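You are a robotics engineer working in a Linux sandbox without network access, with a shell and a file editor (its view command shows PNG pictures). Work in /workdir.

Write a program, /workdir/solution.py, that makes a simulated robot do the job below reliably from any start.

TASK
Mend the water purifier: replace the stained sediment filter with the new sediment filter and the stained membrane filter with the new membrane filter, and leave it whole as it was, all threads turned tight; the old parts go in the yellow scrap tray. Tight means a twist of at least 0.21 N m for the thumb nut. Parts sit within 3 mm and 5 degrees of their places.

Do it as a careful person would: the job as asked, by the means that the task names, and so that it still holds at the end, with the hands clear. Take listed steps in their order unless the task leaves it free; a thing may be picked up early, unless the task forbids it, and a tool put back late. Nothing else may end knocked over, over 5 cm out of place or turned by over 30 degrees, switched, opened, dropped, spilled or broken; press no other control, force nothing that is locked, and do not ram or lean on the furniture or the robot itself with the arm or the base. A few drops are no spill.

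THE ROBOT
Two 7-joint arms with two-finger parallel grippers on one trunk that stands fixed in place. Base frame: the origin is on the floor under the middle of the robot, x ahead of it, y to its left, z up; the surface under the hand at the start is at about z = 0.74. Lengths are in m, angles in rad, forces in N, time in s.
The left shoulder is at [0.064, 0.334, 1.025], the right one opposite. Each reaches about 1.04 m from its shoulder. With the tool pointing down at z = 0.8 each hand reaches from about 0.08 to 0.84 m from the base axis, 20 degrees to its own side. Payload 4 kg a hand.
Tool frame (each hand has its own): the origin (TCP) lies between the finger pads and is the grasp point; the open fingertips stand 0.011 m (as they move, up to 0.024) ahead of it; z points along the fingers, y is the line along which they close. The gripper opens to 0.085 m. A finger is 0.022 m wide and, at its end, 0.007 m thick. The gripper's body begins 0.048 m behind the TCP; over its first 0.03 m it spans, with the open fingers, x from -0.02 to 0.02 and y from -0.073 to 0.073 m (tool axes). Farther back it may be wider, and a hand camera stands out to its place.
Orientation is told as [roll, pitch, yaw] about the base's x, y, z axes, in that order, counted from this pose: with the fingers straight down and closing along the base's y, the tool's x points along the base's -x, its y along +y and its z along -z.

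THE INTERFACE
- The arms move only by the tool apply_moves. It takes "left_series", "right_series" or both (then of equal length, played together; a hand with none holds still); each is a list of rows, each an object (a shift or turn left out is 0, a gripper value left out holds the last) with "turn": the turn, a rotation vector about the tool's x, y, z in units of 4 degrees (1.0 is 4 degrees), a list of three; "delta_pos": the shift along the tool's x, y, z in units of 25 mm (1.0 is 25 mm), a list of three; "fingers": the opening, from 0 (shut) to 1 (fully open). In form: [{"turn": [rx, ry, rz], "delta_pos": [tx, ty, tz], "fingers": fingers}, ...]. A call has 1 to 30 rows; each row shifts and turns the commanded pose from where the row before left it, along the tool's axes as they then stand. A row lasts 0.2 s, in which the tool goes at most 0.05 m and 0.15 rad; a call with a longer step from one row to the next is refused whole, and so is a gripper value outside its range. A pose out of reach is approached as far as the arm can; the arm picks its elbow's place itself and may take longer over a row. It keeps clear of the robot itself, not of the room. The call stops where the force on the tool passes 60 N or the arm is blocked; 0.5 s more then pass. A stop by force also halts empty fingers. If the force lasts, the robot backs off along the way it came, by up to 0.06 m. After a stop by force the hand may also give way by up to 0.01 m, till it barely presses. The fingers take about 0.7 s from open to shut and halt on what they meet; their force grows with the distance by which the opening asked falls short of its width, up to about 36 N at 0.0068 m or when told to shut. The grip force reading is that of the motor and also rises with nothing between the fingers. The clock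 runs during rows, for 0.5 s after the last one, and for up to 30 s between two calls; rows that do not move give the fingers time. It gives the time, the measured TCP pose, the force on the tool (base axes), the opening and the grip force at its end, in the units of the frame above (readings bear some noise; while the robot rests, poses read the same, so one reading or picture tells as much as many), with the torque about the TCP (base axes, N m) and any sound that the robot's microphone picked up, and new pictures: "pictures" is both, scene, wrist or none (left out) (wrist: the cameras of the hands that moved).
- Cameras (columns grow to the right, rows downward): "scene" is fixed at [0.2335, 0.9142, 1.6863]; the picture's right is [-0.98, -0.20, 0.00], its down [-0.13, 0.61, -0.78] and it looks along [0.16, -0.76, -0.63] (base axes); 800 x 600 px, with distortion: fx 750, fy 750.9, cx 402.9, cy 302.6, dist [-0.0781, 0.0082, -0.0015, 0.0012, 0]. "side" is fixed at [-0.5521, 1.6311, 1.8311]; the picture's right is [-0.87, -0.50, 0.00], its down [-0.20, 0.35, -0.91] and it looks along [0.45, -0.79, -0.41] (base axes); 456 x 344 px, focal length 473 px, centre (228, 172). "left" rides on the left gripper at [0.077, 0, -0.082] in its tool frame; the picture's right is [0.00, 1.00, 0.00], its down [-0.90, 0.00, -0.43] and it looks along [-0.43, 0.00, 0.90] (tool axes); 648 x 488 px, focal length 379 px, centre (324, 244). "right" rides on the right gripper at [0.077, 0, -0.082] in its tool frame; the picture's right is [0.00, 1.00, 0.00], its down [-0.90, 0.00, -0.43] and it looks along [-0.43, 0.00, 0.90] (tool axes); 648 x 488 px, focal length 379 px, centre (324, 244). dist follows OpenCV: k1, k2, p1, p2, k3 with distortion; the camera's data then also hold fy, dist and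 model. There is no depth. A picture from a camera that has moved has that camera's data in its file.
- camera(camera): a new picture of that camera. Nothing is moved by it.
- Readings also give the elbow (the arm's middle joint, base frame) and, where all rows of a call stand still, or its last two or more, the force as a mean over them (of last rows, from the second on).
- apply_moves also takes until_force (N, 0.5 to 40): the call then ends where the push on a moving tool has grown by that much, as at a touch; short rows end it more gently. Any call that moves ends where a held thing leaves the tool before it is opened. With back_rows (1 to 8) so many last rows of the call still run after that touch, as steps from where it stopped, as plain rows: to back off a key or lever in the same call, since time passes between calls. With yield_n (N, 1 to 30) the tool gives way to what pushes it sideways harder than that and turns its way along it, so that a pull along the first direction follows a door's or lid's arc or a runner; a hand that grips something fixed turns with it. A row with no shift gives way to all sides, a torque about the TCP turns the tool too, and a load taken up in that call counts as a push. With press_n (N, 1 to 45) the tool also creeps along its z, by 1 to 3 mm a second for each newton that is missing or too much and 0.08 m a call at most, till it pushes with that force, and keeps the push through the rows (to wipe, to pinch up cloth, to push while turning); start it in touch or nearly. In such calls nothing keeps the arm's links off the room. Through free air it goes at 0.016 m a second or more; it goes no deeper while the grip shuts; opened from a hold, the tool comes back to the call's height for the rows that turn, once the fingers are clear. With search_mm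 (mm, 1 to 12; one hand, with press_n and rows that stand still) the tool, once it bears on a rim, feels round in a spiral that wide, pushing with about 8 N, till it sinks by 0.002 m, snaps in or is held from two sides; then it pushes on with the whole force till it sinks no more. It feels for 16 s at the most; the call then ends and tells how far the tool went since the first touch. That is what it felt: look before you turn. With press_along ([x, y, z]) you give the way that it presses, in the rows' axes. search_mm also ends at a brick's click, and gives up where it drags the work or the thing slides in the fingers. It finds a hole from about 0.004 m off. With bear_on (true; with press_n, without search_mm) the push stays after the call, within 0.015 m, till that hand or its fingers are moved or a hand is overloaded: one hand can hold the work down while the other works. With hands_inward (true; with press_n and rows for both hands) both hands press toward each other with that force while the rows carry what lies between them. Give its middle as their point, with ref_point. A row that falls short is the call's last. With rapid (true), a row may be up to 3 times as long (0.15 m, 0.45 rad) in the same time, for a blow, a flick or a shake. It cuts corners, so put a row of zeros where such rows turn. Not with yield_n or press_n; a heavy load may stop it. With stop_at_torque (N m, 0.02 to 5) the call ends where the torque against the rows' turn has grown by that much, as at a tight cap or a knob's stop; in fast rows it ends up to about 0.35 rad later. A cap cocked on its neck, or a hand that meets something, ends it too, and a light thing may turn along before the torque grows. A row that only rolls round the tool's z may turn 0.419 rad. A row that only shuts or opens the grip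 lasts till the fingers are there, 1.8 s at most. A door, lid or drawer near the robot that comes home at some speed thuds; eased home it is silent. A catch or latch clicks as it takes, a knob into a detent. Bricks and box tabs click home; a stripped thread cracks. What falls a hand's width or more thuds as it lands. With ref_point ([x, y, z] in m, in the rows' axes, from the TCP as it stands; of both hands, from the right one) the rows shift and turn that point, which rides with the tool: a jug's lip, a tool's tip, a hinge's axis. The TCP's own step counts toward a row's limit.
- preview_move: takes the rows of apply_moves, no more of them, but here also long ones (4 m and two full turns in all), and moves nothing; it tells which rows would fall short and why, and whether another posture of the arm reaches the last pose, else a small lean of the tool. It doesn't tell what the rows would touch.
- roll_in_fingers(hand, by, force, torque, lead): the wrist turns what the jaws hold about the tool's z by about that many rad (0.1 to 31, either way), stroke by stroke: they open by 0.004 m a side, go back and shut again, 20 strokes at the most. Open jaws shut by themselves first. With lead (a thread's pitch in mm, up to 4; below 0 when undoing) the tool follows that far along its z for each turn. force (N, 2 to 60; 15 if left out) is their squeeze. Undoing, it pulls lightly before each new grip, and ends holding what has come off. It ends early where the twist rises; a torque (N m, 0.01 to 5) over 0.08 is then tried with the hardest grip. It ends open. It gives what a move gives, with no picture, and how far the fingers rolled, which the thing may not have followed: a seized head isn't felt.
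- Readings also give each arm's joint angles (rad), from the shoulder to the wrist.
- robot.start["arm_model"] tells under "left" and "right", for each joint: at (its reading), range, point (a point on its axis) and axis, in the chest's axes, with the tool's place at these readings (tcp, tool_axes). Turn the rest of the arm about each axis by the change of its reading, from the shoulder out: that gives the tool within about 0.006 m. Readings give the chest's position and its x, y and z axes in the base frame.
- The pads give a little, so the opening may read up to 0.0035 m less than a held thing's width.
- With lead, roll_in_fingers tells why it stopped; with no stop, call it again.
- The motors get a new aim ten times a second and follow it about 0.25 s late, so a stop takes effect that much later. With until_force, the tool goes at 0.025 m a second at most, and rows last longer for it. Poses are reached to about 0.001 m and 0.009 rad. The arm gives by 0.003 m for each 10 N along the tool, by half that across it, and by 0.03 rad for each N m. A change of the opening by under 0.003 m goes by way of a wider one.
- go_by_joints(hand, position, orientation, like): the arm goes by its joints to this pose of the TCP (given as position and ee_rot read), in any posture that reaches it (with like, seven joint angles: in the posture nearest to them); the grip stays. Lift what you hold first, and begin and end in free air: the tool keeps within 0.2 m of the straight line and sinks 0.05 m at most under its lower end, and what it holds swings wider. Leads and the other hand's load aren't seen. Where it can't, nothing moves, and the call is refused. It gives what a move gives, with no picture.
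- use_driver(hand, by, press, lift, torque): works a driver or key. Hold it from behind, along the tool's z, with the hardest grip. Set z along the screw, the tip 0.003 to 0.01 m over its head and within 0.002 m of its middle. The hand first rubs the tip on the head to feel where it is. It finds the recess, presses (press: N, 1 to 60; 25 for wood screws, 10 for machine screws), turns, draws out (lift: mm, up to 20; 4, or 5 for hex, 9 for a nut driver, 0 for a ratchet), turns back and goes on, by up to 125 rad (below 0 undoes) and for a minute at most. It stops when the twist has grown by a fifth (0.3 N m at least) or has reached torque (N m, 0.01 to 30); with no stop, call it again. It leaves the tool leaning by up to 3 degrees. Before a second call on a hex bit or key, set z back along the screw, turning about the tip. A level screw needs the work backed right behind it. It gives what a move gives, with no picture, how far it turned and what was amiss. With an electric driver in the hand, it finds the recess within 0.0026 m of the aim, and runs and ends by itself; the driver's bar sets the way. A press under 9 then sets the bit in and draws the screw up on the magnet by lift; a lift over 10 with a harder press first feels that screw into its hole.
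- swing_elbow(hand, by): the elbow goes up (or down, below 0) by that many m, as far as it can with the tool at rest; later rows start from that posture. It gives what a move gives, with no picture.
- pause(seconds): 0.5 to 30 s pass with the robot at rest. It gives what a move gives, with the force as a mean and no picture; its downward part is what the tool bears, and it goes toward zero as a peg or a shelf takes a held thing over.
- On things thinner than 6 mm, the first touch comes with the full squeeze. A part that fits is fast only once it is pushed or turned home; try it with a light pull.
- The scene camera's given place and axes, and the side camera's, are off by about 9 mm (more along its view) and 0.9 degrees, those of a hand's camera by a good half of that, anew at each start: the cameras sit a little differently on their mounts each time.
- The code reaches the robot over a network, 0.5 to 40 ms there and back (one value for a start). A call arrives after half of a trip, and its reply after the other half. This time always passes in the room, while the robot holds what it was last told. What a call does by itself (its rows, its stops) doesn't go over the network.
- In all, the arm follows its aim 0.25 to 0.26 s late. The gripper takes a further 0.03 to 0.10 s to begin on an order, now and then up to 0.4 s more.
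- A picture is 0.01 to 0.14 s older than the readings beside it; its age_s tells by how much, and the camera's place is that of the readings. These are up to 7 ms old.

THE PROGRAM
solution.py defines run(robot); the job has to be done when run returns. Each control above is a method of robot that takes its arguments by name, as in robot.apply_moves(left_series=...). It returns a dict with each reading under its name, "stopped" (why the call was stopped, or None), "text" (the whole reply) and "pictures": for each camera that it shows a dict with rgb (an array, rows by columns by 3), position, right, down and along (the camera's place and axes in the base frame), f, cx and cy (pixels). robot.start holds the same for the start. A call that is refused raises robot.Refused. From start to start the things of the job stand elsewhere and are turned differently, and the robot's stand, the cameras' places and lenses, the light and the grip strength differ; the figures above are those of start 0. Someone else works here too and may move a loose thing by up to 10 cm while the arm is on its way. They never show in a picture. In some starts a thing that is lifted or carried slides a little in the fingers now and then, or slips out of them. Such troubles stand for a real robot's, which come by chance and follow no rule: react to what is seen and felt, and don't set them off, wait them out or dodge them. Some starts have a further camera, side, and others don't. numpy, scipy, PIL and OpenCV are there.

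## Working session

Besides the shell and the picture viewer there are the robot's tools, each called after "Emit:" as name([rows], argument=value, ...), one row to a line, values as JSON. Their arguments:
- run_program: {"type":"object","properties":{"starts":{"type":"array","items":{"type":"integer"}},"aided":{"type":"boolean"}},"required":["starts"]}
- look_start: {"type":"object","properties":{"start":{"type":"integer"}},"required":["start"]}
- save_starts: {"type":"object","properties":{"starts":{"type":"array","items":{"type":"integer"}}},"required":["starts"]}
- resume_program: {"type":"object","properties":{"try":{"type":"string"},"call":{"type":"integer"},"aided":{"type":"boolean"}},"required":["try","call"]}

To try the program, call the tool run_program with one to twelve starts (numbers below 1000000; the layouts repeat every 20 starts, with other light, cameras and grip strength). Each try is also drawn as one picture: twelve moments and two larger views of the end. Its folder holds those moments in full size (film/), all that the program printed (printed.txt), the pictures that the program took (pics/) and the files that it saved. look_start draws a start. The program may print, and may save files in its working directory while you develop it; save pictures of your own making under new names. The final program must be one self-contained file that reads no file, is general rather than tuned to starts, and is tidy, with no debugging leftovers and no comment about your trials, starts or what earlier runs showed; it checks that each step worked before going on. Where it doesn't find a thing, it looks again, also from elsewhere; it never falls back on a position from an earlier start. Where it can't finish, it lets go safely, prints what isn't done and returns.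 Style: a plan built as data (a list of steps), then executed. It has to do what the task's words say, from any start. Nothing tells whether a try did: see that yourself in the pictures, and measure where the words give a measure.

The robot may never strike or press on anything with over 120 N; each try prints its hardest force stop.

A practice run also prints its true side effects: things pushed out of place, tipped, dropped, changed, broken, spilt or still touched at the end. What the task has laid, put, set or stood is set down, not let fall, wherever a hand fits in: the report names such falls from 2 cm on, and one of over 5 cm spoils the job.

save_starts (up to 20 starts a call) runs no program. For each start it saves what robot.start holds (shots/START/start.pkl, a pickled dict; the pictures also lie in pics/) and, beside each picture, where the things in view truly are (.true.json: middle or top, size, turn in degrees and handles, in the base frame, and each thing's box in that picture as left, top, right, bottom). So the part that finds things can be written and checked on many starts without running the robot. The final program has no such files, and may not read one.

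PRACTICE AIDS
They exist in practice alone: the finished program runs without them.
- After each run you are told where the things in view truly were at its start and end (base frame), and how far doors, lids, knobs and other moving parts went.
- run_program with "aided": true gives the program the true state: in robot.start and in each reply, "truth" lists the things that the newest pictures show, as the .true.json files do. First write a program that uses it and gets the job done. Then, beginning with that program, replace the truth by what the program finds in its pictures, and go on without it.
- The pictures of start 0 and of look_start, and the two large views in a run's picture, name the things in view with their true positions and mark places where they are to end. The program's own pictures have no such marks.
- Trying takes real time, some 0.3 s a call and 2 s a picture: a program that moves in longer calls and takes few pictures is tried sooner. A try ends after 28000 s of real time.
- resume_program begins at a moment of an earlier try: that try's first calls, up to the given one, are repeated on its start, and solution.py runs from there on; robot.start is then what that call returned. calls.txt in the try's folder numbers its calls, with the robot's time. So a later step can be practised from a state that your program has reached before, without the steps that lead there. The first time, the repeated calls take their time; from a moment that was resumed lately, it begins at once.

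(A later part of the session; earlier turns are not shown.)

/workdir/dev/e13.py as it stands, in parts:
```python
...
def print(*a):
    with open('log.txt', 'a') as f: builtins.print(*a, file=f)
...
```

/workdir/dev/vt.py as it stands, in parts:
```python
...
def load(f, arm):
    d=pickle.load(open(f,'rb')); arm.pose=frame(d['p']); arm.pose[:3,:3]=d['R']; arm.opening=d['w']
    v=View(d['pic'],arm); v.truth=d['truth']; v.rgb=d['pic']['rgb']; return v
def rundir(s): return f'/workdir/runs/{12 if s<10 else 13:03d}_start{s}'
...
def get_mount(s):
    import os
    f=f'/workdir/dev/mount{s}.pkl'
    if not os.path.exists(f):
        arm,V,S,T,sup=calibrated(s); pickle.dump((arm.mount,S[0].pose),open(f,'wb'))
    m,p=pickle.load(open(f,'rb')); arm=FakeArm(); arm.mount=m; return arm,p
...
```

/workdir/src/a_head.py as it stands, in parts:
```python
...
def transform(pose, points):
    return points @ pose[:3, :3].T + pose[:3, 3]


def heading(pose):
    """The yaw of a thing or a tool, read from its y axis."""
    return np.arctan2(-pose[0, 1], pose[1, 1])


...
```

```bash
cd /workdir; cat > dev/lay.py <<'EOF'
exec(open('/workdir/dev/vt.py').read())
np.set_printoptions(precision=2)
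for s in range(20):
    arm,p=get_mount(s); V=[load(f,arm) for f in sorted(glob.glob(rundir(s)+'/shot_[RCL]?.pkl'))]
    truth={x['name']:x for v in V for x in v.truth}
    def d(pt): return '%.2f/%.2f'%tuple(np.hypot(pt[0]-.06,pt[1]-k*.335) for k in(-1,1))
    P=lambda x:transform(p,np.array([x,0,0]))
    print(s,'%.2f %.2f %4.0f'%(p[0,3],p[1,3],np.degrees(heading(p))),'nut',d(P(-.16)),'y%.2f'%P(-.16)[1],'sed',d(P(-.114)),'mem',d(P(.038)),'nut2',d(P(.16)),'| new',d(truth['sediment filter']['centre']),d(truth['membrane filter']['centre']),'tray',d(truth['scrap']['top']),'yaws',[round(truth[n]['yaw']-truth['purifier base']['yaw']) for n in('stained sediment filter','carbon filter','sediment filter','membrane filter')])
EOF
OMP_NUM_THREADS=1 python3 dev/lay.py
```

```text
0 0.45 -0.05 -128 nut 0.63/0.55 y0.07 sed 0.59/0.55 mem 0.44/0.56 nut2 0.33/0.59 | new 0.64/0.40 0.72/0.49 tray 0.42/0.81 yaws [0, 0, -11, 113]
1 0.52 -0.08 -156 nut 0.68/0.70 y-0.01 sed 0.64/0.67 mem 0.49/0.60 nut2 0.37/0.57 | new 0.54/0.38 0.66/0.49 tray 0.43/0.77 yaws [0, 0, 249, 131]
2 0.42 -0.06  -86 nut 0.56/0.42 y0.10 sed 0.52/0.45 mem 0.43/0.57 nut2 0.39/0.67 | new 0.60/0.65 0.71/0.59 tray 0.38/0.80 yaws [0, 0, 1, 0]
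3 0.46 -0.13 -131 nut 0.60/0.61 y-0.01 sed 0.56/0.61 mem 0.42/0.62 nut2 0.31/0.66 | new 0.36/0.42 0.52/0.32 tray 0.42/0.86 yaws [0, 0, 304, -3]
4 0.52 -0.16 -105 nut 0.60/0.61 y-0.01 sed 0.57/0.62 mem 0.47/0.70 nut2 0.42/0.77 | new 0.35/0.58 0.43/0.43 tray 0.44/0.90 yaws [0, 0, 83, 125]
5 0.49 -0.08  -97 nut 0.61/0.52 y0.08 sed 0.58/0.54 mem 0.48/0.62 nut2 0.42/0.71 | new 0.67/0.37 0.76/0.55 tray 0.43/0.82 yaws [0, 0, 98, -14]
6 0.57 -0.18  -58 nut 0.52/0.57 y-0.04 sed 0.52/0.61 mem 0.55/0.76 nut2 0.60/0.88 | new 0.43/0.47 0.67/0.61 tray 0.49/0.93 yaws [0, 0, -69, -118]
7 0.48 -0.10 -131 nut 0.63/0.61 y0.02 sed 0.59/0.61 mem 0.44/0.61 nut2 0.33/0.64 | new 0.61/0.46 0.70/0.47 tray 0.37/0.81 yaws [0, 0, 140, 94]
8 0.43 -0.00  -87 nut 0.61/0.40 y0.16 sed 0.58/0.43 mem 0.48/0.53 nut2 0.42/0.63 | new 0.41/0.38 0.59/0.69 tray 0.42/0.81 yaws [0, 0, 158, 257]
9 0.41 -0.07  -59 nut 0.48/0.38 y0.07 sed 0.47/0.43 mem 0.44/0.58 nut2 0.46/0.70 | new 0.59/0.34 0.67/0.42 tray 0.43/0.82 yaws [0, 0, -29, 80]
10 0.53 -0.06 -123 nut 0.69/0.61 y0.07 sed 0.65/0.61 mem 0.51/0.62 nut2 0.41/0.65 | new 0.64/0.33 0.35/0.53 tray 0.43/0.82 yaws [0, 0, 36, -54]
11 0.46 -0.09  -96 nut 0.58/0.49 y0.07 sed 0.54/0.51 mem 0.44/0.61 nut2 0.39/0.70 | new 0.33/0.55 0.56/0.28 tray 0.36/0.81 yaws [0, 0, 248, -37]
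12 0.38 -0.21  -90 nut 0.43/0.50 y-0.05 sed 0.40/0.53 mem 0.33/0.66 nut2 0.32/0.77 | new 0.54/0.72 0.59/0.65 tray 0.50/0.87 yaws [0, 0, 238, -40]
13 0.51 -0.09  -88 nut 0.60/0.52 y0.07 sed 0.57/0.54 mem 0.49/0.64 nut2 0.46/0.74 | new 0.66/0.44 0.43/0.44 tray 0.50/0.87 yaws [0, 0, 101, -67]
14 0.44 -0.08  -47 nut 0.46/0.41 y0.04 sed 0.46/0.45 mem 0.47/0.60 nut2 0.51/0.73 | new 0.59/0.30 0.61/0.42 tray 0.37/0.79 yaws [0, 0, 53, -64]
15 0.51 -0.14  -99 nut 0.59/0.57 y0.02 sed 0.56/0.59 mem 0.47/0.68 nut2 0.43/0.77 | new 0.58/0.39 0.65/0.52 tray 0.33/0.84 yaws [0, 0, -33, 119]
16 0.44 -0.04  -44 nut 0.48/0.37 y0.07 sed 0.47/0.42 mem 0.48/0.57 nut2 0.52/0.69 | new 0.73/0.54 0.67/0.43 tray 0.48/0.82 yaws [0, 0, 218, 114]
17 0.42 -0.14  -85 nut 0.49/0.46 y0.02 sed 0.46/0.50 mem 0.39/0.63 nut2 0.37/0.73 | new 0.53/0.31 0.66/0.57 tray 0.35/0.83 yaws [0, 0, 150, 171]
18 0.41 -0.11  -80 nut 0.50/0.44 y0.04 sed 0.47/0.47 mem 0.40/0.61 nut2 0.39/0.72 | new 0.59/0.72 0.59/0.42 tray 0.47/0.90 yaws [0, 0, -82, 23]
19 0.51 -0.04 -101 nut 0.66/0.53 y0.12 sed 0.62/0.54 mem 0.51/0.61 nut2 0.44/0.68 | new 0.44/0.42 0.61/0.32 tray 0.42/0.81 yaws [0, 0, 243, 144]
```

```bash
cd /workdir; for r in 003 005 006; do echo == $r; cut -c1-250 runs/${r}_start0/printed.txt | grep -v TRUE | head -40; grep roll runs/${r}_start0/calls.txt | cut -c1-200| head -14; done
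```

```text
== 003
 go left err [-1.   0.  -0.4] [-0.03 -0.16 -0.17] F [ 0.  -0.5 -0.1] w 0.0852 stop None ["left joints allow a turn about the tool's z of: [0.349, -5.585]"]
 go right err [ 0.1  0.5 -0.8] [-0.27 -0.15 -0.28] F [ 0.2 -0.6  0. ] w 0.043 stop None ["right joints allow a turn about the tool's z of: [4.538, -3.84]"]
still [ 0.4017 -0.1144  0.9893] [0.005, 0.0, -2.236] 8.0
still [ 0.4018 -0.1144  0.9894] [0.005, 0.0, -2.236] 8.7
still [ 0.4018 -0.1144  0.9893] [0.005, 0.0, -2.236] 9.4
 go right err [ 0.4 -0.  -0.1] [ 0.25  0.32 -0.11] F [ 0.7  0.3 -0.5] w 0.043 stop None ["right joints allow a turn about the tool's z of: [4.538, -3.84]"]
[ 0.4026 -0.1149  0.9899] [-0.007, 0.0, -2.236]
 go right err [0.4 0.2 0.5] [-0.09  0.07  0.12] F [0.7 0.7 0.4] w 0.043 stop None ["right joints allow a turn about the tool's z of: [4.538, -3.84]"]
[ 0.4026 -0.1147  0.9905] [0.0, -0.002, -2.232]
 go right err [-0.1 -0.   0.2] [-0.09  0.07  0.12] F [-0.9 -0.5  0.1] w 0.043 stop None ["right joints allow a turn about the tool's z of: [4.538, -3.84]"]
[ 0.4021 -0.1149  0.9902] [0.0, -0.002, -2.232]
 go right err [-0.5 -0.  -0.8] [-0.09  0.07  0.12] F [-0.1  0.6 -0.3] w 0.043 stop None ["right joints allow a turn about the tool's z of: [4.538, -3.84]"]
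[ 0.4017 -0.1149  0.9892] [0.0, -0.002, -2.232]
0.25mm [ 0.4018 -0.1149  0.9893] [0.0, -0.002, -2.232]
0.25mm [ 0.4018 -0.1149  0.9893] [0.0, -0.002, -2.232]
0.25mm [ 0.4018 -0.1149  0.9893] [0.0, -0.002, -2.232]
0.25mm [ 0.4031 -0.1148  0.9893] [0.0, -0.002, -2.232]
 go right err [-0.6 -0.1  0. ] [ 0.05 -0.4  -0.4 ] F [-0.4  0.5  0.3] w 0.043 stop None ["right joints allow a turn about the tool's z of: [4.538, -3.84]"]
 go right err [-0.9  0.2  0.2] [-0.09  0.07  0.12] F [ 0.1 -0.4  0.3] w 0.043 stop None ["right joints allow a turn about the tool's z of: [4.538, -3.84]"]
 go right err [-0.   0.3 -0.2] [0.   0.   0.12] F [-0.2  0.1 -0.2] w 0.043 stop None ["right joints allow a turn about the tool's z of: [4.538, -3.84]"]
 grip 0.0138 35.9 [0.2 0.2 0.3] ["right joints allow a turn about the tool's z of: [4.538, -3.84]"]
 go right err [0.1 0.2 0. ] [-0.16 -0.02  0.12] F [ 0.1  0.4 -0.2] w 0.0138 stop None ["right joints allow a turn about the tool's z of: [4.538, -3.84]"]
 go right err [0.1 0.2 0.4] [-0.16 -0.02  0.12] F [ 0.3 -0.2 -0.7] w 0.0138 stop None ["right joints allow a turn about the tool's z of: [4.538, -3.84]"]
 go right err [-0.1  0.1 -0.5] [-0.16 -0.02 -0.4 ] F [-1.1  0.  -0.3] w 0.0138 stop None ["right joints allow a turn about the tool's z of: [4.538, -3.84]"]
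 go right err [0.7 0.2 1. ] [0.43 0.18 0.06] F [-0.6 -0.3  0.1] w 0.0138 stop None ["right joints allow a turn about the tool's z of: [4.538, -3.84]"]
 go right err [-0.1  0.2 -0.9] [-0.16 -0.02  0.12] F [ 0.2  0.4 -1.2] w 0.0138 stop None ["right joints allow a turn about the tool's z of: [4.538, -3.84]"]
 go right err [-0.4 -0.1  0.4] [-0.16 -0.02  0.12] F [ 1.4 -0.9  0.4] w 0.0138 stop None ["right joints allow a turn about the tool's z of: [4.538, -3.84]"]
 go right err [ 0.6 -0.4 -0.2] [-0.09  0.07  0.  ] F [ 0.   0.5 -0.1] w 0.0138 stop None ["right joints allow a turn about the tool's z of: [4.538, -3.84]"]
 go right err [ 0.2 -0.4  0. ] [ 0.41 -0.32 -0.4 ] F [-0.8 -0.7  0. ] w 0.0138 stop None ["right joints allow a turn about the tool's z of: [4.538, -3.84]"]
 go right err [-0.5  0.2 -0.4] [-0.3   0.09  0.29] F [ 0.   0.2 -0.3] w 0.0138 stop None ["right joints allow a turn about the tool's z of: [4.538, -3.84]"]
 go right err [ 0.7 -0.4  0. ] [ 0.11 -0.11 -0.09] F [0.2 0.4 0.1] w 0.0138 stop None ["right joints allow a turn about the tool's z of: [2.967, -3.316]"]
 go right err [-0.7  1.  -0.7] [0.   0.11 0.18] F [ 0.3 -0.2  0.4] w 0.0138 stop None ["right joints allow a turn about the tool's z of: [4.363, -4.538]"]
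 go right err [-0.4  1.1  9.8] [0. 0. 0.] F [-0.7  0.7  0.4] w 0.0138 stop stopped in row 8 (right hand): the force on the tool changed by as much as was asked; the commanded pose now lies on the row's line, as far along as the tool got ["right joint
[ 0.2996 -0.2989  0.7698]
 grip 0.0405 0.1 [ 0.  -0.1 -0.1] ["right joints allow a turn about the tool's z of: [4.014, -4.712]"]
 go right err [-0.3 -0.5  0.6] [ 0.   -0.17 -0.  ] F [ 0.1 -0.3 -0.2] w 0.0405 stop None ["right joints allow a turn about the tool's z of: [4.712, -5.061]"]
[{'name': 'purifier base', 'centre': [0.449, -0.055, 0.829], 'size': [0.36, 0.11, 0.179], 'yaw': -128.0, 'tilt': 0, 'foot_top_z': [0.74, 0.919]}, {'name': 'sediment filter', 'centre': [0.43, 0.191, 0.816], 'size': [0.052, 0.052, 0.152], 'yaw': -139.0
 go right err [ 1.4 -1.5 -0.2] [0. 0. 0.] F [-0.3  0.8  0.2] w 0.0405 stop None ["right joints allow a turn about the tool's z of: [2.967, -3.142]"]
 go right err [-0.1  0.2 -2.1] [-0.12  0.31  0.  ] F [ 0.4 -0.2 -0.8] w 0.0423 stop None ["right joints allow a turn about the tool's z of: [3.84, -3.316]"]
 go right err [ 0.7 -0.5  0.2] [-0.03  0.24 -0.11] F [ 0.6  0.6 -0.2] w 0.0423 stop None ["right joints allow a turn about the tool's z of: [3.84, -3.491]"]
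63 73.4 s roll_in_fingers
== 005
 grip 0.0137 35.5 [-0.1 -0.6  0.4] []
 go p [ 282.3 -360.8  776.7] rot [-0.002, -0.007, 3.138] F [-0.7  0.5  0.3] M [0.01, 0.0, 0.01] w 0.0137 j7 1.799 elb [ 0.35 -0.07  1.18] ['right hand out of reach, approached as far as the arm can: row 4 (row 4: joint 4 at its end (1 is at the shoul
 grip 0.0405 0.0 [ 0.3 -0.1  0.3] []
 grip 0.014 35.5 [-2.3  2.7  1.6] []
 go p [ 282.5 -299.9  785.2] rot [0.002, -0.009, -3.142] F [ 0.  -0.4  1.2] M [-0.01, -0.04, 0.0] w 0.014 j7 1.457 elb [ 0.25 -0.02  1.23] ["stopped in row 7 (right hand): the force on the tool changed by as much as was asked; the commanded pose now 
 grip 0.0401 0.0 [-0.6  0.3  0.3] []
 go p [ 349.6 -181.8  933.1] rot [-0.003, -0.002, 2.882] F [ 0.6 -0.4 -0.2] M [0.02, 0.02, -0.01] w 0.0419 j7 0.524 elb [0.13 0.04 1.22] []
 roll -6.28 p [ 350.6 -180.3  935.8] rot [-0.009, 0.0, -0.265] F [-0.4  0.  -0.5] M [0.0, 0.01, 0.03] w 0.0419 j7 2.861 elb [ 0.09 -0.19  1.42] ['fingers rolled: -6.283', 'strokes: 3']
 roll -6.28 p [ 350.2 -180.5  937.9] rot [0.004, -0.002, -0.272] F [-0.2 -0.1 -0.1] M [0.01, 0.01, 0.02] w 0.0419 j7 2.815 elb [ 0.09 -0.2   1.42] ['fingers rolled: -6.283', 'strokes: 3']
 roll -6.28 p [ 350.5 -180.3  939.6] rot [-0.007, 0.002, -0.275] F [-0.2 -0.6 -0.3] M [-0.04, -0.03, 0.03] w 0.0419 j7 2.796 elb [ 0.09 -0.2   1.43] ['fingers rolled: -6.283', 'strokes: 3']
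 roll -6.28 p [ 350.5 -180.6  940.8] rot [0.005, -0.005, -0.277] F [-0.5 -0.5  0.3] M [0.0, -0.01, 0.02] w 0.0419 j7 2.789 elb [ 0.09 -0.21  1.43] ['fingers rolled: -6.283', 'strokes: 3']
 roll -6.28 p [ 350.5 -180.6  943.2] rot [0.002, 0.002, -0.281] F [0.1 0.3 0.4] M [-0.02, -0.02, -0.03] w 0.0419 j7 2.787 elb [ 0.09 -0.21  1.42] ['fingers rolled: -6.283', 'strokes: 3']
 go p [ 350.4 -179.9 1000.7] rot [0.002, 0.0, -0.281] F [0.8 0.  0.6] M [-0.02, 0.0, 0.03] w 0.0419 j7 2.674 elb [ 0.07 -0.24  1.44] []
 go p [269.8 -60.6 762.2] rot [0.002, -0.003, -1.564] F [-0.5 -0.7 -0.1] M [0.01, 0.05, -0.01] w 0.0419 j7 1.686 elb [ 0.09 -0.04  1.33] ["stopped in row 9 (right hand): the force on the tool changed by as much as was asked; the commanded pose now li
 grip 0.0446 0.1 [-0.3  0.   0.2] []
 go p [548.7  69.3 933.6] rot [0.005, -0.002, 2.878] F [ 0.5 -0.7  0.3] M [-0.01, 0.0, -0.01] w 0.042 j7 -0.485 elb [ 0.25 -0.    1.21] []
 roll -6.28 p [548.6  70.8 935.6] rot [0.002, -0.002, -0.268] F [-0.4  0.2 -0.6] M [0.01, -0.03, 0.01] w 0.042 j7 2.583 elb [ 0.25 -0.02  1.25] ['fingers rolled: -6.283', 'strokes: 3']
 roll -6.28 p [547.7  71.  937.1] rot [-0.004, 0.004, -0.275] F [-0.2  0.1 -0.1] M [-0.01, 0.01, -0.03] w 0.042 j7 2.599 elb [ 0.25 -0.02  1.23] ['fingers rolled: -6.283', 'strokes: 3']
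 roll -6.28 p [548.6  70.8 938.9] rot [0.003, -0.006, -0.277] F [-1.   0.2 -0.1] M [-0.03, -0.01, 0.02] w 0.042 j7 2.616 elb [ 0.24 -0.01  1.23] ['fingers rolled: -6.283', 'strokes: 3']
 roll -6.28 p [548.6  70.7 940. ] rot [0.005, 0.003, -0.285] F [ 0.6 -0.9 -0.3] M [0.01, 0.0, 0.02] w 0.042 j7 2.611 elb [ 0.24 -0.01  1.23] ['fingers rolled: -6.283', 'strokes: 3']
 roll -6.28 p [548.5  70.9 942.1] rot [-0.005, 0.007, -0.288] F [-0.2  0.1 -0.2] M [-0.02, 0.0, 0.03] w 0.042 j7 2.597 elb [ 0.25 -0.01  1.22] ['fingers rolled: -6.283', 'strokes: 3']
 go p [ 548.4   71.  1000. ] rot [-0.005, 0.005, -0.288] F [ 0.4 -0.2 -0.4] M [-0.02, 0.0, 0.01] w 0.042 j7 2.525 elb [ 0.26 -0.03  1.24] []
 go p [289.5  20.4 762.2] rot [0.0, -0.002, -1.571] F [ 0.5 -0.7  0.6] M [0.0, -0.01, 0.01] w 0.042 j7 1.487 elb [ 0.06 -0.    1.29] ["stopped in row 9 (right hand): the force on the tool changed by as much as was asked; the commanded pose now lies o
 grip 0.0447 0.0 [-0.4  0.6 -0.2] []
23 74.9 s roll_in_fingers
25 112.3 s roll_in_fingers
27 149.2 s roll_in_fingers
29 186.0 s roll_in_fingers
31 222.9 s roll_in_fingers
45 269.4 s roll_in_fingers
47 307.0 s roll_in_fingers
49 344.4 s roll_in_fingers
51 382.4 s roll_in_fingers
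53 420.0 s roll_in_fingers
== 006
p [290.6  10.7 999.9] rot [0.017, 0.009, -1.536] F [ 0.8 -0.3  0.2] M [0.0, -0.03, -0.02] w 0.0448 j7 1.192 elb [ 0.01 -0.12  1.39]
p [ 290.7   10.7 1000. ] rot [0.015, 0.007, -1.536] F [-0.3  0.2 -0.1] M [-0.03, 0.0, 0.02] w 0.0448 j7 0.881 elb [ 0.07 -0.19  1.42] ['right hand out of reach, approached as far as the arm can: row 1']
 go p [ 349.1 -181.1  939.1] rot [0.002, -0.005, 2.88] F [0.8 0.4 0.3] M [-0.01, -0.04, 0.02] w 0.0422 j7 -0.295 elb [ 0.09 -0.2   1.42] []
 roll -6.28 p [ 350.9 -180.7  946.4] rot [0.0, -0.004, -0.269] F [-0.2  0.5  0. ] M [0.0, 0.0, 0.02] w 0.0277 j7 2.71 elb [ 0.09 -0.23  1.43] ['fingers rolled: -6.283', 'strokes: 3', 'stopped: it has come off its thread and is still held']
 go p [ 350.7 -180.4  999.9] rot [0.0, -0.004, -0.269] F [-0.4  0.5  0.4] M [0.0, 0.0, 0.01] w 0.0277 j7 2.623 elb [ 0.07 -0.26  1.44] []
 go p [269.8 -60.1 768.4] rot [0.002, -0.001, -1.564] F [0.4 0.  1.1] M [-0.02, 0.0, -0.04] w 0.0277 j7 1.478 elb [ 0.12 -0.08  1.36] ["stopped in row 8 (right hand): the force on the tool changed by as much as was asked; the commanded pose now lies 
 grip 0.0447 0.1 [ 0.6  0.4 -0.2] []
 go p [548.1  69.7 938.9] rot [-0.003, -0.004, 2.883] F [-0.7 -0.6 -0.4] M [0.01, 0.01, 0.02] w 0.0417 j7 -0.55 elb [ 0.25 -0.03  1.25] []
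 roll -6.28 p [548.2  70.8 945.5] rot [-0.004, 0.005, -0.263] F [-0.4  0.6 -0.3] M [-0.02, 0.0, 0.02] w 0.0274 j7 2.517 elb [ 0.25 -0.04  1.26] ['fingers rolled: -6.283', 'strokes: 3', 'stopped: it has come off its thread and is still held']
 go p [548.   70.7 999.8] rot [-0.004, 0.005, -0.263] F [ 0.2  0.2 -0.5] M [0.01, -0.03, 0.0] w 0.0274 j7 2.471 elb [ 0.26 -0.06  1.27] []
 go p [289.2  21.2 767.6] rot [-0.003, 0.002, -1.573] F [ 0.5 -0.4 -0.2] M [0.0, 0.03, 0.01] w 0.0274 j7 1.496 elb [ 0.06 -0.    1.29] ["stopped in row 9 (right hand): the force on the tool changed by as much as was asked; the commanded pose now lies
 grip 0.0448 0.0 [-0.1  0.3  0.7] []
 go p [449.5 -55.  932.1] rot [0.0, 0.0, -2.241] F [ 0.  -0.1 -0.1] M [-0.01, 0.02, 0.0] w 0.04 j7 0.962 elb [ 0.15 -0.04  1.32] []
 grip 0.012 36.0 [-0.6 -0.1 -0.2] []
 go p [449.3 -55.  935.9] rot [0.0, -0.002, -2.241] F [ 0.2  0.8 -1.8] M [0.01, -0.01, -0.02] w 0.012 j7 0.958 elb [ 0.15 -0.04  1.32] []
 go p [448.9 -54.8 944.7] rot [0.0, 0.0, -2.241] F [-0.3  0.3 -1.4] M [0.0, 0.03, -0.01] w 0.012 j7 0.949 elb [ 0.14 -0.05  1.32] []
 go p [449.4 -54.6 955.1] rot [0.0, 0.0, -2.241] F [-0.9 -0.4 -1.4] M [-0.02, -0.01, 0.03] w 0.012 j7 0.939 elb [ 0.14 -0.05  1.33] []
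 go p [ 449.5  -54.8 1000.2] rot [0.0, 0.0, -2.241] F [ 1.1 -0.2 -0.3] M [0.0, 0.01, -0.01] w 0.012 j7 0.89 elb [ 0.14 -0.06  1.34] []
 go p [ 601.  -169.   803.6] rot [0.006, -0.011, -2.002] F [-0.2  1.3  1.7] M [-0.4, 0.13, 0.0] w 0.012 j7 1.47 elb [ 0.33 -0.07  1.23] ["stopped in row 2 (right hand): the force on the tool changed by as much as was asked; the commanded pose now lie
 grip 0.0403 0.1 [0.  0.2 0.3] []
23 75.0 s roll_in_fingers
25 111.9 s roll_in_fingers
27 148.8 s roll_in_fingers
29 185.9 s roll_in_fingers
31 222.8 s roll_in_fingers
45 270.4 s roll_in_fingers
47 308.4 s roll_in_fingers
49 346.1 s roll_in_fingers
51 384.1 s roll_in_fingers
53 421.8 s roll_in_fingers
68 469.9 s roll_in_fingers
82 515.9 s roll_in_fingers
```

```bash
cd /workdir; for r in 007 008; do echo == $r; cut -c1-200 runs/${r}_start0/printed.txt | head -64; done
```

```text
== 007
 spin -1.5 dt 1.6 p [ 349.3 -180.6  938.9] rot [0.004, 0.002, 1.377] F [-0.4  0.7  0. ] M [-0.02, -0.01, 0.02] w 0.0422 j7 -1.052 elb [0.11 0.02 1.25] []
 spin 4.7 dt 4.5 p [ 349.9 -180.6  940.1] rot [0.004, -0.002, -0.206] F [ 2.9  2.1 -0.1] M [0.01, -0.01, -0.04] w 0.0277 j7 2.728 elb [ 0.1  -0.24  1.44] []
 go p [ 349.9 -180.6  940.1] rot [0.004, -0.002, -0.208] F [ 4.5  2.5 -7.5] M [0.09, -0.08, -0.01] w 0.0277 j7 2.726 elb [ 0.1  -0.24  1.43] []
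 spin -4.7 dt 4.4 p [ 349.5 -181.3  940. ] rot [-0.002, 0.002, 1.375] F [ 0.5 -0.2 -0.8] M [-0.01, 0.02, 0.01] w 0.0419 j7 -1.014 elb [0.12 0.03 1.23] []
 spin 4.7 dt 4.4 p [ 349.4 -180.8  941. ] rot [0.002, 0.0, -0.199] F [1.  0.8 0.1] M [0.03, 0.0, 0.0] w 0.0278 j7 2.714 elb [ 0.1  -0.25  1.44] []
 go p [ 349.1 -180.8  944.6] rot [0.004, -0.002, -0.203] F [ 1.8  0.5 -0.5] M [0.03, -0.04, -0.03] w 0.0278 j7 2.705 elb [ 0.1  -0.25  1.43] []
 go p [ 348.9 -181.  1001. ] rot [0.004, 0.0, -0.203] F [-0.7 -0.3  0.7] M [0.0, 0.0, -0.03] w 0.0278 j7 2.641 elb [ 0.08 -0.27  1.44] []
  TRUE [('thumb nut', [0.548, 0.071, 0.92], -128.0, 0), ('thumb nut', [0.35, -0.181, 0.982], 54.0, 0)]
 go p [288.  -60.6 768.4] rot [-0.003, 0.002, -1.572] F [-0.4  0.  -0.4] M [-0.01, 0.0, 0.0] w 0.0278 j7 1.318 elb [ 0.16 -0.1   1.36] ["stopped in row 8 (right hand): the force on the tool changed by
 grip 0.0448 0.1 [ 0.1 -0.4 -0.3] []
 spin -1.5 dt 2.0 p [549.3  71.4 937.6] rot [-0.005, 0.004, 1.381] F [0.5 0.7 0.1] M [-0.01, 0.03, 0.0] w 0.042 j7 -2.0 elb [ 0.25 -0.    1.22] []
 spin 4.7 dt 5.2 p [548.5  71.  939. ] rot [0.0, 0.0, -0.202] F [-3.4  0.1  0.2] M [-0.04, 0.04, -0.03] w 0.0281 j7 2.456 elb [ 0.28 -0.08  1.29] []
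 go p [548.5  71.  939. ] rot [-0.002, 0.002, -0.202] F [-2.6 -0.2 -5.7] M [-0.09, -0.03, 0.0] w 0.0281 j7 2.456 elb [ 0.28 -0.08  1.29] []
 spin -4.7 dt 5.2 p [549.1  71.5 939. ] rot [-0.005, 0.002, 1.374] F [0.2 0.7 0.5] M [0.0, -0.01, -0.01] w 0.0419 j7 -1.993 elb [ 0.24 -0.    1.21] []
 spin 4.7 dt 5.1 p [549.3  71.2 941. ] rot [-0.005, 0.0, -0.204] F [-1.3 -0.2  0. ] M [0.04, 0.02, -0.01] w 0.0278 j7 2.496 elb [ 0.27 -0.07  1.28] []
 go p [549.5  71.2 942.9] rot [-0.005, 0.002, -0.204] F [-1.8  0.9 -0.6] M [0.0, 0.0, -0.05] w 0.0278 j7 2.492 elb [ 0.27 -0.07  1.28] []
 go p [ 549.5   71.4 1000.1] rot [-0.005, 0.0, -0.204] F [-0.2  0.2 -1.6] M [0.03, 0.03, 0.01] w 0.0278 j7 2.461 elb [ 0.28 -0.08  1.28] []
  TRUE [('thumb nut', [0.549, 0.071, 0.982], 53.0, 0)]
 go p [311.1  20.3 767. ] rot [0.002, -0.005, -1.571] F [0.  0.7 1.2] M [0.0, -0.01, 0.02] w 0.0278 j7 1.393 elb [ 0.1  -0.02  1.31] ["stopped in row 9 (right hand): the force on the tool changed by a
 grip 0.0448 0.2 [0.3 0.2 0.1] []
 grip 0.0119 35.9 [0.3 0.1 0. ] []
 go p [616.6 -85.7 805.3] rot [0.004, 0.009, -1.489] F [ 0.1 -0.5  0. ] M [-0.01, -0.03, 0.05] w 0.0119 j7 1.717 elb [ 0.32 -0.08  1.23] ["stopped in row 2 (right hand): the force on the tool changed 
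 grip 0.0407 0.0 [ 1.1 -0.7  0. ] []
  TRUE [('clamp plate', [0.627, -0.079, 0.757], -90.0, 0)]
 grip 0.0522 35.6 [-0.2  0.5  1. ] []
 go p [425.4 -85.4 889.2] rot [0.002, -0.007, -2.232] F [ 0.2  0.1 -2.5] M [0.03, -0.03, 0.03] w 0.0522 j7 1.014 elb [ 0.14 -0.06  1.34] []
 go p [425.6 -84.4 910.5] rot [0.002, -0.005, -2.232] F [-0.3 -0.7 -2.4] M [-0.01, 0.02, 0.0] w 0.0522 j7 0.986 elb [ 0.13 -0.07  1.34] []
 go p [ 520.8 -359.8  859.8] rot [0.005, -0.001, -3.134] F [-0.6  0.3 -2.6] M [0.02, -0.01, -0.01] w 0.0522 j7 0.86 elb [ 0.33 -0.14  1.29] ["stopped in row 9 (right hand): the force on the tool chang
 grip 0.0701 0.1 [ 0.4  0.7 -0.8] []
  TRUE [('stained sediment filter', [0.52, 0.035, 0.846], -128.0, 0), ('stained membrane filter', [0.522, -0.36, 0.82], -180.0, 0)]
 grip 0.0519 35.2 [ 0.1 -0.5  1.2] []
 go p [519.8  34.8 887.4] rot [0.0, -0.009, -2.241] F [-0.4  0.  -3.1] M [0.04, -0.03, 0.0] w 0.0519 j7 0.754 elb [ 0.22 -0.01  1.25] []
 go p [519.6  34.9 908.9] rot [0.0, -0.009, -2.239] F [ 0.4  0.6 -2.5] M [-0.01, -0.01, 0.02] w 0.0519 j7 0.738 elb [ 0.22 -0.02  1.26] []
 go p [ 440.5 -359.6  858.4] rot [0.005, -0.004, -3.138] F [ 0.2 -0.9 -2.1] M [-0.01, 0.04, -0.03] w 0.0519 j7 0.942 elb [ 0.28 -0.14  1.33] ["stopped in row 8 (right hand): the force on the tool chan
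 grip 0.0699 0.0 [0.7 0.1 1. ] []
  TRUE [('stained sediment filter', [0.441, -0.36, 0.82], -180.0, 0), ('stained membrane filter', [0.522, -0.36, 0.82], -180.0, 0)]
== 008
 go p [ 332.6 -328.8 1118.3] rot [0.002, -0.011, -1.563] F [ 0.6 -0.3  0.6] M [0.03, 0.03, -0.01] w 0.0698 j7 1.304 elb [ 0.03 -0.42  1.43] ['the right upper arm leant on something, up to 40 N', 'hard
 go p [ 531.6  202.6 1059.3] rot [0.0, -0.002, 0.906] F [-0.3  0.2  0.7] M [0.0, 0.01, 0.02] w 0.0802 j7 2.065 elb [0.23 0.26 1.41] ['the right upper arm leant on something, up to 39 N', 'hardest pres
 go p [531.  204.1 939.6] rot [0.0, -0.002, 0.906] F [0.9 0.6 0.4] M [-0.03, -0.03, 0.02] w 0.0802 j7 2.098 elb [0.25 0.25 1.39] ['the right upper arm leant on something, up to 33 N', 'hardest press o
 go p [531.4 203.3 854.1] rot [0.0, -0.002, 0.906] F [ 0.  -0.1  0.8] M [0.02, -0.02, -0.01] w 0.0802 j7 2.131 elb [0.29 0.23 1.36] ['the right upper arm leant on something, up to 30 N', 'hardest pres
 grip 0.0521 35.6 [0.3 0.6 0. ] ['the right upper arm leant on something, up to 30 N', 'hardest press of base, trunk or arm so far: 40 N']
 go p [ 531.7  202.8 1059.1] rot [0.0, 0.003, 0.904] F [ 0.8 -0.3 -3.1] M [0.04, 0.04, 0.01] w 0.0521 j7 2.082 elb [0.22 0.26 1.4 ] ['the right upper arm leant on something, up to 31 N', 'hardest pres
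 go p [ 427.3  -87.7 1060.2] rot [0.0, 0.002, 0.904] F [ 0.5  0.6 -1.7] M [0.0, -0.01, 0.01] w 0.0521 j7 1.457 elb [0.21 0.14 1.37] ['the right upper arm leant on something, up to 31 N', 'hardest pres
 go p [427.3 -86.9 909.6] rot [-0.002, 0.003, 0.904] F [ 0.2  0.2 -1.4] M [-0.01, 0.01, -0.04] w 0.0521 j7 1.484 elb [0.22 0.11 1.35] ['the right upper arm leant on something, up to 33 N', 'hardest pr
 go p [425.7 -86.1 884.2] rot [0.003, -0.004, 0.904] F [-0.3  1.7 -2.2] M [0.22, 0.05, 0.03] w 0.0521 j7 1.494 elb [0.23 0.11 1.34] ['the right upper arm leant on something, up to 33 N', 'hardest pres
 grip 0.0753 0.2 [ 0.3 -0.1 -0.7] ['the right upper arm leant on something, up to 9 N', 'hardest press of base, trunk or arm so far: 40 N']
 go p [426.8 -85.7 999.4] rot [-0.002, 0.002, 0.904] F [-0.3  0.1 -0.2] M [0.01, 0.0, 0.01] w 0.0753 j7 1.466 elb [0.21 0.14 1.37] ['the right upper arm leant on something, up to 10 N', 'hardest press
  TRUE [('sediment filter', [0.43, 0.191, 0.816], -139.0, 0), ('carbon filter', [0.473, -0.025, 0.846], -128.0, 0), ('membrane filter', [0.425, -0.085, 0.846], -14.0, 0), ('polishing filter', [0.379, 
 go p [ 431.2  191.1 1058. ] rot [-0.004, 0.004, 0.904] F [0.  0.3 0.3] M [-0.04, -0.05, 0.03] w 0.08 j7 1.957 elb [0.14 0.29 1.44] ['the right upper arm leant on something, up to 13 N', 'hardest pres
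 go p [430.6 191.2 938.1] rot [0.0, 0.002, 0.904] F [-0.6 -0.5  0.5] M [0.01, 0.02, 0.01] w 0.08 j7 1.988 elb [0.18 0.26 1.42] ['the right upper arm leant on something, up to 11 N', 'hardest press of 
 go p [432.  190.7 852.5] rot [0.0, 0.002, 0.904] F [ 0.   0.5 -0.4] M [0.02, -0.05, 0.02] w 0.08 j7 2.049 elb [0.23 0.24 1.4 ] ['the right upper arm leant on something, up to 11 N', 'hardest press of
 grip 0.0509 35.2 [-0.2 -0.1  0.8] ['the right upper arm leant on something, up to 10 N', 'hardest press of base, trunk or arm so far: 40 N']
 go p [ 432.1  191.6 1057.5] rot [-0.002, 0.002, 0.904] F [ 0.3 -0.9 -1.9] M [0.0, 0.01, -0.01] w 0.0509 j7 1.95 elb [0.14 0.28 1.44] ['the right upper arm leant on something, up to 11 N', 'hardest pr
 go p [ 520.    33.  1057.8] rot [0.0, 0.002, 0.904] F [ 0.1  0.  -1.9] M [-0.04, 0.0, -0.01] w 0.0509 j7 1.758 elb [0.24 0.19 1.37] ['the right upper arm leant on something, up to 12 N', 'hardest pre
 go p [519.5  32.3 908.8] rot [-0.002, 0.002, 0.904] F [-0.5 -0.2 -1.2] M [0.02, -0.02, 0.0] w 0.0509 j7 1.796 elb [0.26 0.16 1.35] ['the right upper arm leant on something, up to 12 N', 'hardest pres
 go p [519.9  33.  883. ] rot [0.002, -0.01, 0.904] F [ 0.9  2.7 -0.9] M [0.18, -0.07, 0.02] w 0.0509 j7 1.789 elb [0.27 0.15 1.34] ['the right upper arm leant on something, up to 13 N', 'hardest pres
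 grip 0.0753 0.1 [ 0.6 -0.2 -0.2] ['the right upper arm leant on something, up to 12 N', 'hardest press of base, trunk or arm so far: 40 N']
 go p [ 520.9   36.2 1000.3] rot [-0.003, 0.004, 0.906] F [0.4 0.  0.1] M [0.01, 0.01, 0.01] w 0.0753 j7 1.765 elb [0.25 0.18 1.37] ['the right upper arm leant on something, up to 12 N', 'hardest pres
  TRUE [('sediment filter', [0.52, 0.034, 0.846], -139.0, 0), ('carbon filter', [0.473, -0.025, 0.846], -128.0, 0), ('membrane filter', [0.425, -0.085, 0.846], -14.0, 0), ('polishing filter', [0.379, 
 go p [ 301.2  404.  1146. ] rot [-0.007, 0.014, 0.801] F [ 0.8 -0.3  0.4] M [0.0, 0.03, -0.02] w 0.0753 j7 2.506 elb [-0.01  0.36  1.44] ['the right upper arm leant on something, up to 14 N', 'hardes
 go p [624.6 -77.5 994.8] rot [-0.002, -0.012, -1.564] F [-0.3 -0.6 -0.5] M [-0.03, 0.0, -0.01] w 0.03 j7 1.52 elb [ 0.32 -0.1   1.27] ['the right upper arm leant on something, up to 7 N', 'hardest pr
 go p [626.1 -80.6 824.3] rot [-0.002, -0.012, -1.566] F [-0.1 -1.1 -0.9] M [-0.03, 0.01, -0.01] w 0.03 j7 1.651 elb [ 0.32 -0.06  1.21] ['hardest press of base, trunk or arm so far: 40 N']
 go p [626.1 -80.9 773.5] rot [0.0, -0.011, -1.564] F [ 0.4 -0.5  3.9] M [0.04, 0.0, 0.04] w 0.03 j7 1.676 elb [ 0.33 -0.05  1.19] ['hardest press of base, trunk or arm so far: 40 N']
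 grip 0.0122 35.8 [0.4 0.7 3.9] ['hardest press of base, trunk or arm so far: 40 N']
 go p [625.7 -78.4 994. ] rot [0.0, -0.011, -1.566] F [ 0.6  0.7 -2.1] M [-0.03, 0.02, -0.01] w 0.0122 j7 1.524 elb [ 0.31 -0.1   1.26] ['hardest press of base, trunk or arm so far: 40 N']
 go p [447.6 -56.6 994.8] rot [0.012, -0.01, -2.236] F [ 0.3  0.  -1.7] M [-0.03, -0.01, 0.0] w 0.0122 j7 0.925 elb [ 0.13 -0.05  1.33] ['hardest press of base, trunk or arm so far: 40 N']
 go p [448.  -57.1 962.1] rot [0.005, -0.012, -2.236] F [-0.1 -0.2 -1.5] M [-0.06, 0.03, 0.02] w 0.0122 j7 0.96 elb [ 0.14 -0.04  1.32] ['hardest press of base, trunk or arm so far: 40 N']
  TRUE [('clamp plate', [0.449, -0.056, 0.945], -128.0, 0)]
 go p [448.6 -56.9 929.5] rot [0.005, -0.007, -2.235] F [-0.6  0.5 -0.5] M [0.21, -0.08, 0.0] w 0.0122 j7 0.986 elb [ 0.14 -0.03  1.31] ['hardest press of base, trunk or arm so far: 40 N', "stopped in
 grip 0.0303 0.0 [-0.6 -0.1 -1.1] ['hardest press of base, trunk or arm so far: 40 N']
 go p [448.4 -56.7 999.2] rot [0.005, -0.007, -2.235] F [ 0.  -0.6 -0.5] M [0.0, 0.04, 0.02] w 0.0303 j7 0.922 elb [ 0.13 -0.05  1.33] ['hardest press of base, trunk or arm so far: 40 N']
  TRUE [('clamp plate', [0.449, -0.056, 0.912], -128.0, 0)]
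 go p [287.8 -61.6 998.7] rot [0.002, -0.005, -1.569] F [-0.2  0.9 -0.2] M [0.02, -0.04, -0.01] w 0.0452 j7 1.265 elb [ 0.   -0.16  1.4 ] ['hardest press of base, trunk or arm so far: 40 N']
 go p [287.7 -63.  799. ] rot [0.0, -0.009, -1.569] F [ 0.7 -0.6  0.3] M [-0.02, -0.01, -0.03] w 0.0452 j7 1.655 elb [ 0.07 -0.04  1.33] ['hardest press of base, trunk or arm so far: 40 N']
 go p [287.5 -62.9 766.7] rot [0.002, -0.007, -1.569] F [ 0.3 -0.7  0.1] M [0.02, -0.07, 0.01] w 0.0452 j7 1.745 elb [ 0.09 -0.03  1.32] ['hardest press of base, trunk or arm so far: 40 N']
 grip 0.0274 35.2 [-0.2  1.1 -0.7] ['hardest press of base, trunk or arm so far: 40 N']
 go p [287.  -62.  998.5] rot [0.0, -0.007, -1.569] F [-0.5  0.1 -0.2] M [-0.04, -0.04, -0.02] w 0.0274 j7 1.251 elb [ 0.   -0.16  1.41] ['hardest press of base, trunk or arm so far: 40 N']
 go p [ 349.9 -181.6  999. ] rot [-0.002, -0.002, -0.299] F [0.6 0.1 0.1] M [0.0, 0.01, 0.04] w 0.0274 j7 2.679 elb [ 0.07 -0.23  1.44] ['hardest press of base, trunk or arm so far: 40 N']
 go p [ 350.3 -181.3  954.2] rot [-0.002, -0.003, -0.302] F [ 0.4 -0.5  0. ] M [-0.01, -0.02, -0.01] w 0.0274 j7 2.758 elb [ 0.08 -0.21  1.43] ['hardest press of base, trunk or arm so far: 40 N']
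  TRUE [('thumb nut', [0.311, 0.02, 0.749], -24.0, 0), ('thumb nut', [0.349, -0.181, 0.936], 49.0, 1)]
 go p [ 349.8 -181.4  946.2] rot [-0.004, -0.002, -0.295] F [-0.4 -0.6  0.1] M [0.0, -0.01, -0.01] w 0.0274 j7 2.782 elb [ 0.09 -0.2   1.42] ['hardest press of base, trunk or arm so far: 40 N', "stopp
  TRUE [('thumb nut', [0.311, 0.02, 0.749], -24.0, 0), ('thumb nut', [0.348, -0.181, 0.928], 50.0, 0)]
 spin -4.6 dt 4.4 p [ 350.2 -180.4  945.8] rot [-0.003, 0.002, 1.386] F [-0.1  2.2  2.7] M [0.11, -0.01, 0.0] w 0.0274 j7 -0.867 elb [0.16 0.05 1.17] ['hardest press of base, trunk or arm so far: 40 N
 go p [ 349.7 -180.9  948.7] rot [-0.005, 0.005, 1.39] F [-0.3  0.3  0.1] M [0.0, -0.04, -0.02] w 0.0274 j7 -0.885 elb [0.15 0.05 1.18] ['hardest press of base, trunk or arm so far: 40 N']
 go p [ 350.4 -181.2  946.1] rot [-0.004, 0.003, 1.391] F [-0.5  0.1  3. ] M [0.05, 0.03, -0.01] w 0.0274 j7 -0.901 elb [0.14 0.05 1.19] ['hardest press of base, trunk or arm so far: 40 N']
  TRUE [('thumb nut', [0.311, 0.02, 0.749], -24.0, 0), ('thumb nut', [0.31, -0.201, 0.765], -21.0, 88)]
 spin 4.6 dt 4.5 p [ 349.9 -181.1  944.5] rot [-0.007, 0.0, -0.297] F [ 0.1  0.1 -0.6] M [-0.01, 0.02, -0.04] w 0.0421 j7 2.641 elb [ 0.1  -0.24  1.43] ['hardest press of base, trunk or arm so far: 40
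 spin -4.6 dt 4.5 p [ 350.2 -181.3  944. ] rot [-0.002, 0.009, 1.386] F [0.6 0.4 0. ] M [-0.02, 0.0, -0.03] w 0.0 j7 -0.995 elb [0.12 0.03 1.23] ['hardest press of base, trunk or arm so far: 40 N']
  TRUE [('thumb nut', [0.311, 0.02, 0.749], -24.0, 0)]
 spin 4.6 dt 4.5 p [ 350.5 -181.1  943.5] rot [-0.005, -0.003, -0.293] F [ 0.  -0.2  0.4] M [-0.05, -0.03, -0.02] w 0.0423 j7 2.634 elb [ 0.1  -0.24  1.43] ['hardest press of base, trunk or arm so far
 spin -4.6 dt 4.3 p [ 350.2 -181.4  942.7] rot [-0.005, 0.008, 1.382] F [-0.8  0.1  2.5] M [0.01, 0.01, -0.02] w 0.0 j7 -1.014 elb [0.12 0.03 1.23] ['hardest press of base, trunk or arm so far: 40 N']
 spin 4.6 dt 4.4 p [ 349.9 -181.5  942.6] rot [-0.003, -0.004, -0.29] F [0.4 0.5 0.8] M [0.01, 0.01, -0.01] w 0.0425 j7 2.623 elb [ 0.1  -0.24  1.43] ['hardest press of base, trunk or arm so far: 40 N
 spin -4.6 dt 4.3 p [ 350.3 -180.9  942.7] rot [-0.004, 0.002, 1.386] F [-0.9  1.9  6.1] M [0.03, 0.06, -0.04] w 0.0 j7 -0.995 elb [0.12 0.03 1.23] ['hardest press of base, trunk or arm so far: 40 N']
 spin 4.6 dt 4.3 p [ 349.9 -181.4  941.6] rot [-0.003, -0.003, -0.291] F [-0.1  0.4  0.7] M [0.01, -0.02, -0.02] w 0.0419 j7 2.623 elb [ 0.1  -0.24  1.43] ['hardest press of base, trunk or arm so far:
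 spin -4.6 dt 4.3 p [ 350.2 -180.7  942.8] rot [-0.004, 0.005, 1.384] F [-2.7  0.1  7.4] M [0.09, -0.02, 0.0] w 0.0 j7 -0.997 elb [0.12 0.03 1.23] ['hardest press of base, trunk or arm so far: 40 N']
 spin 4.6 dt 4.3 p [ 350.  -180.6  940.1] rot [-0.005, -0.002, -0.291] F [0.5 0.1 0.1] M [-0.04, -0.01, 0.0] w 0.0419 j7 2.625 elb [ 0.1  -0.24  1.43] ['hardest press of base, trunk or arm so far: 40 
 spin -4.6 dt 0.9 p [ 350.5 -180.7  942.9] rot [0.002, 0.0, -0.487] F [0.5 1.3 0.7] M [0.04, 0.01, 0.0] w 0.0003 j7 2.491 elb [ 0.1  -0.23  1.43] ['hardest press of base, trunk or arm so far: 40 N', '
 spin -0.03 dt 0.8 p [ 350.3 -180.7  942.9] rot [0.002, 0.0, -0.515] F [0.1 0.6 0.1] M [-0.01, 0.03, 0.0] w 0.0003 j7 2.464 elb [ 0.1  -0.23  1.43] ['hardest press of base, trunk or arm so far: 40 N']
 spin -0.03 dt 0.7 p [ 350.5 -180.8  943.1] rot [0.002, 0.0, -0.548] F [0.5 0.4 0.2] M [0.0, 0.0, -0.01] w 0.0003 j7 2.436 elb [ 0.1  -0.23  1.43] ['hardest press of base, trunk or arm so far: 40 N']
 spin -0.03 dt 0.7 p [ 350.4 -180.7  943. ] rot [0.002, 0.0, -0.574] F [ 0.2  0.1 -0.7] M [0.0, 0.01, -0.04] w 0.0003 j7 2.412 elb [ 0.09 -0.23  1.43] ['hardest press of base, trunk or arm so far: 40 
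```

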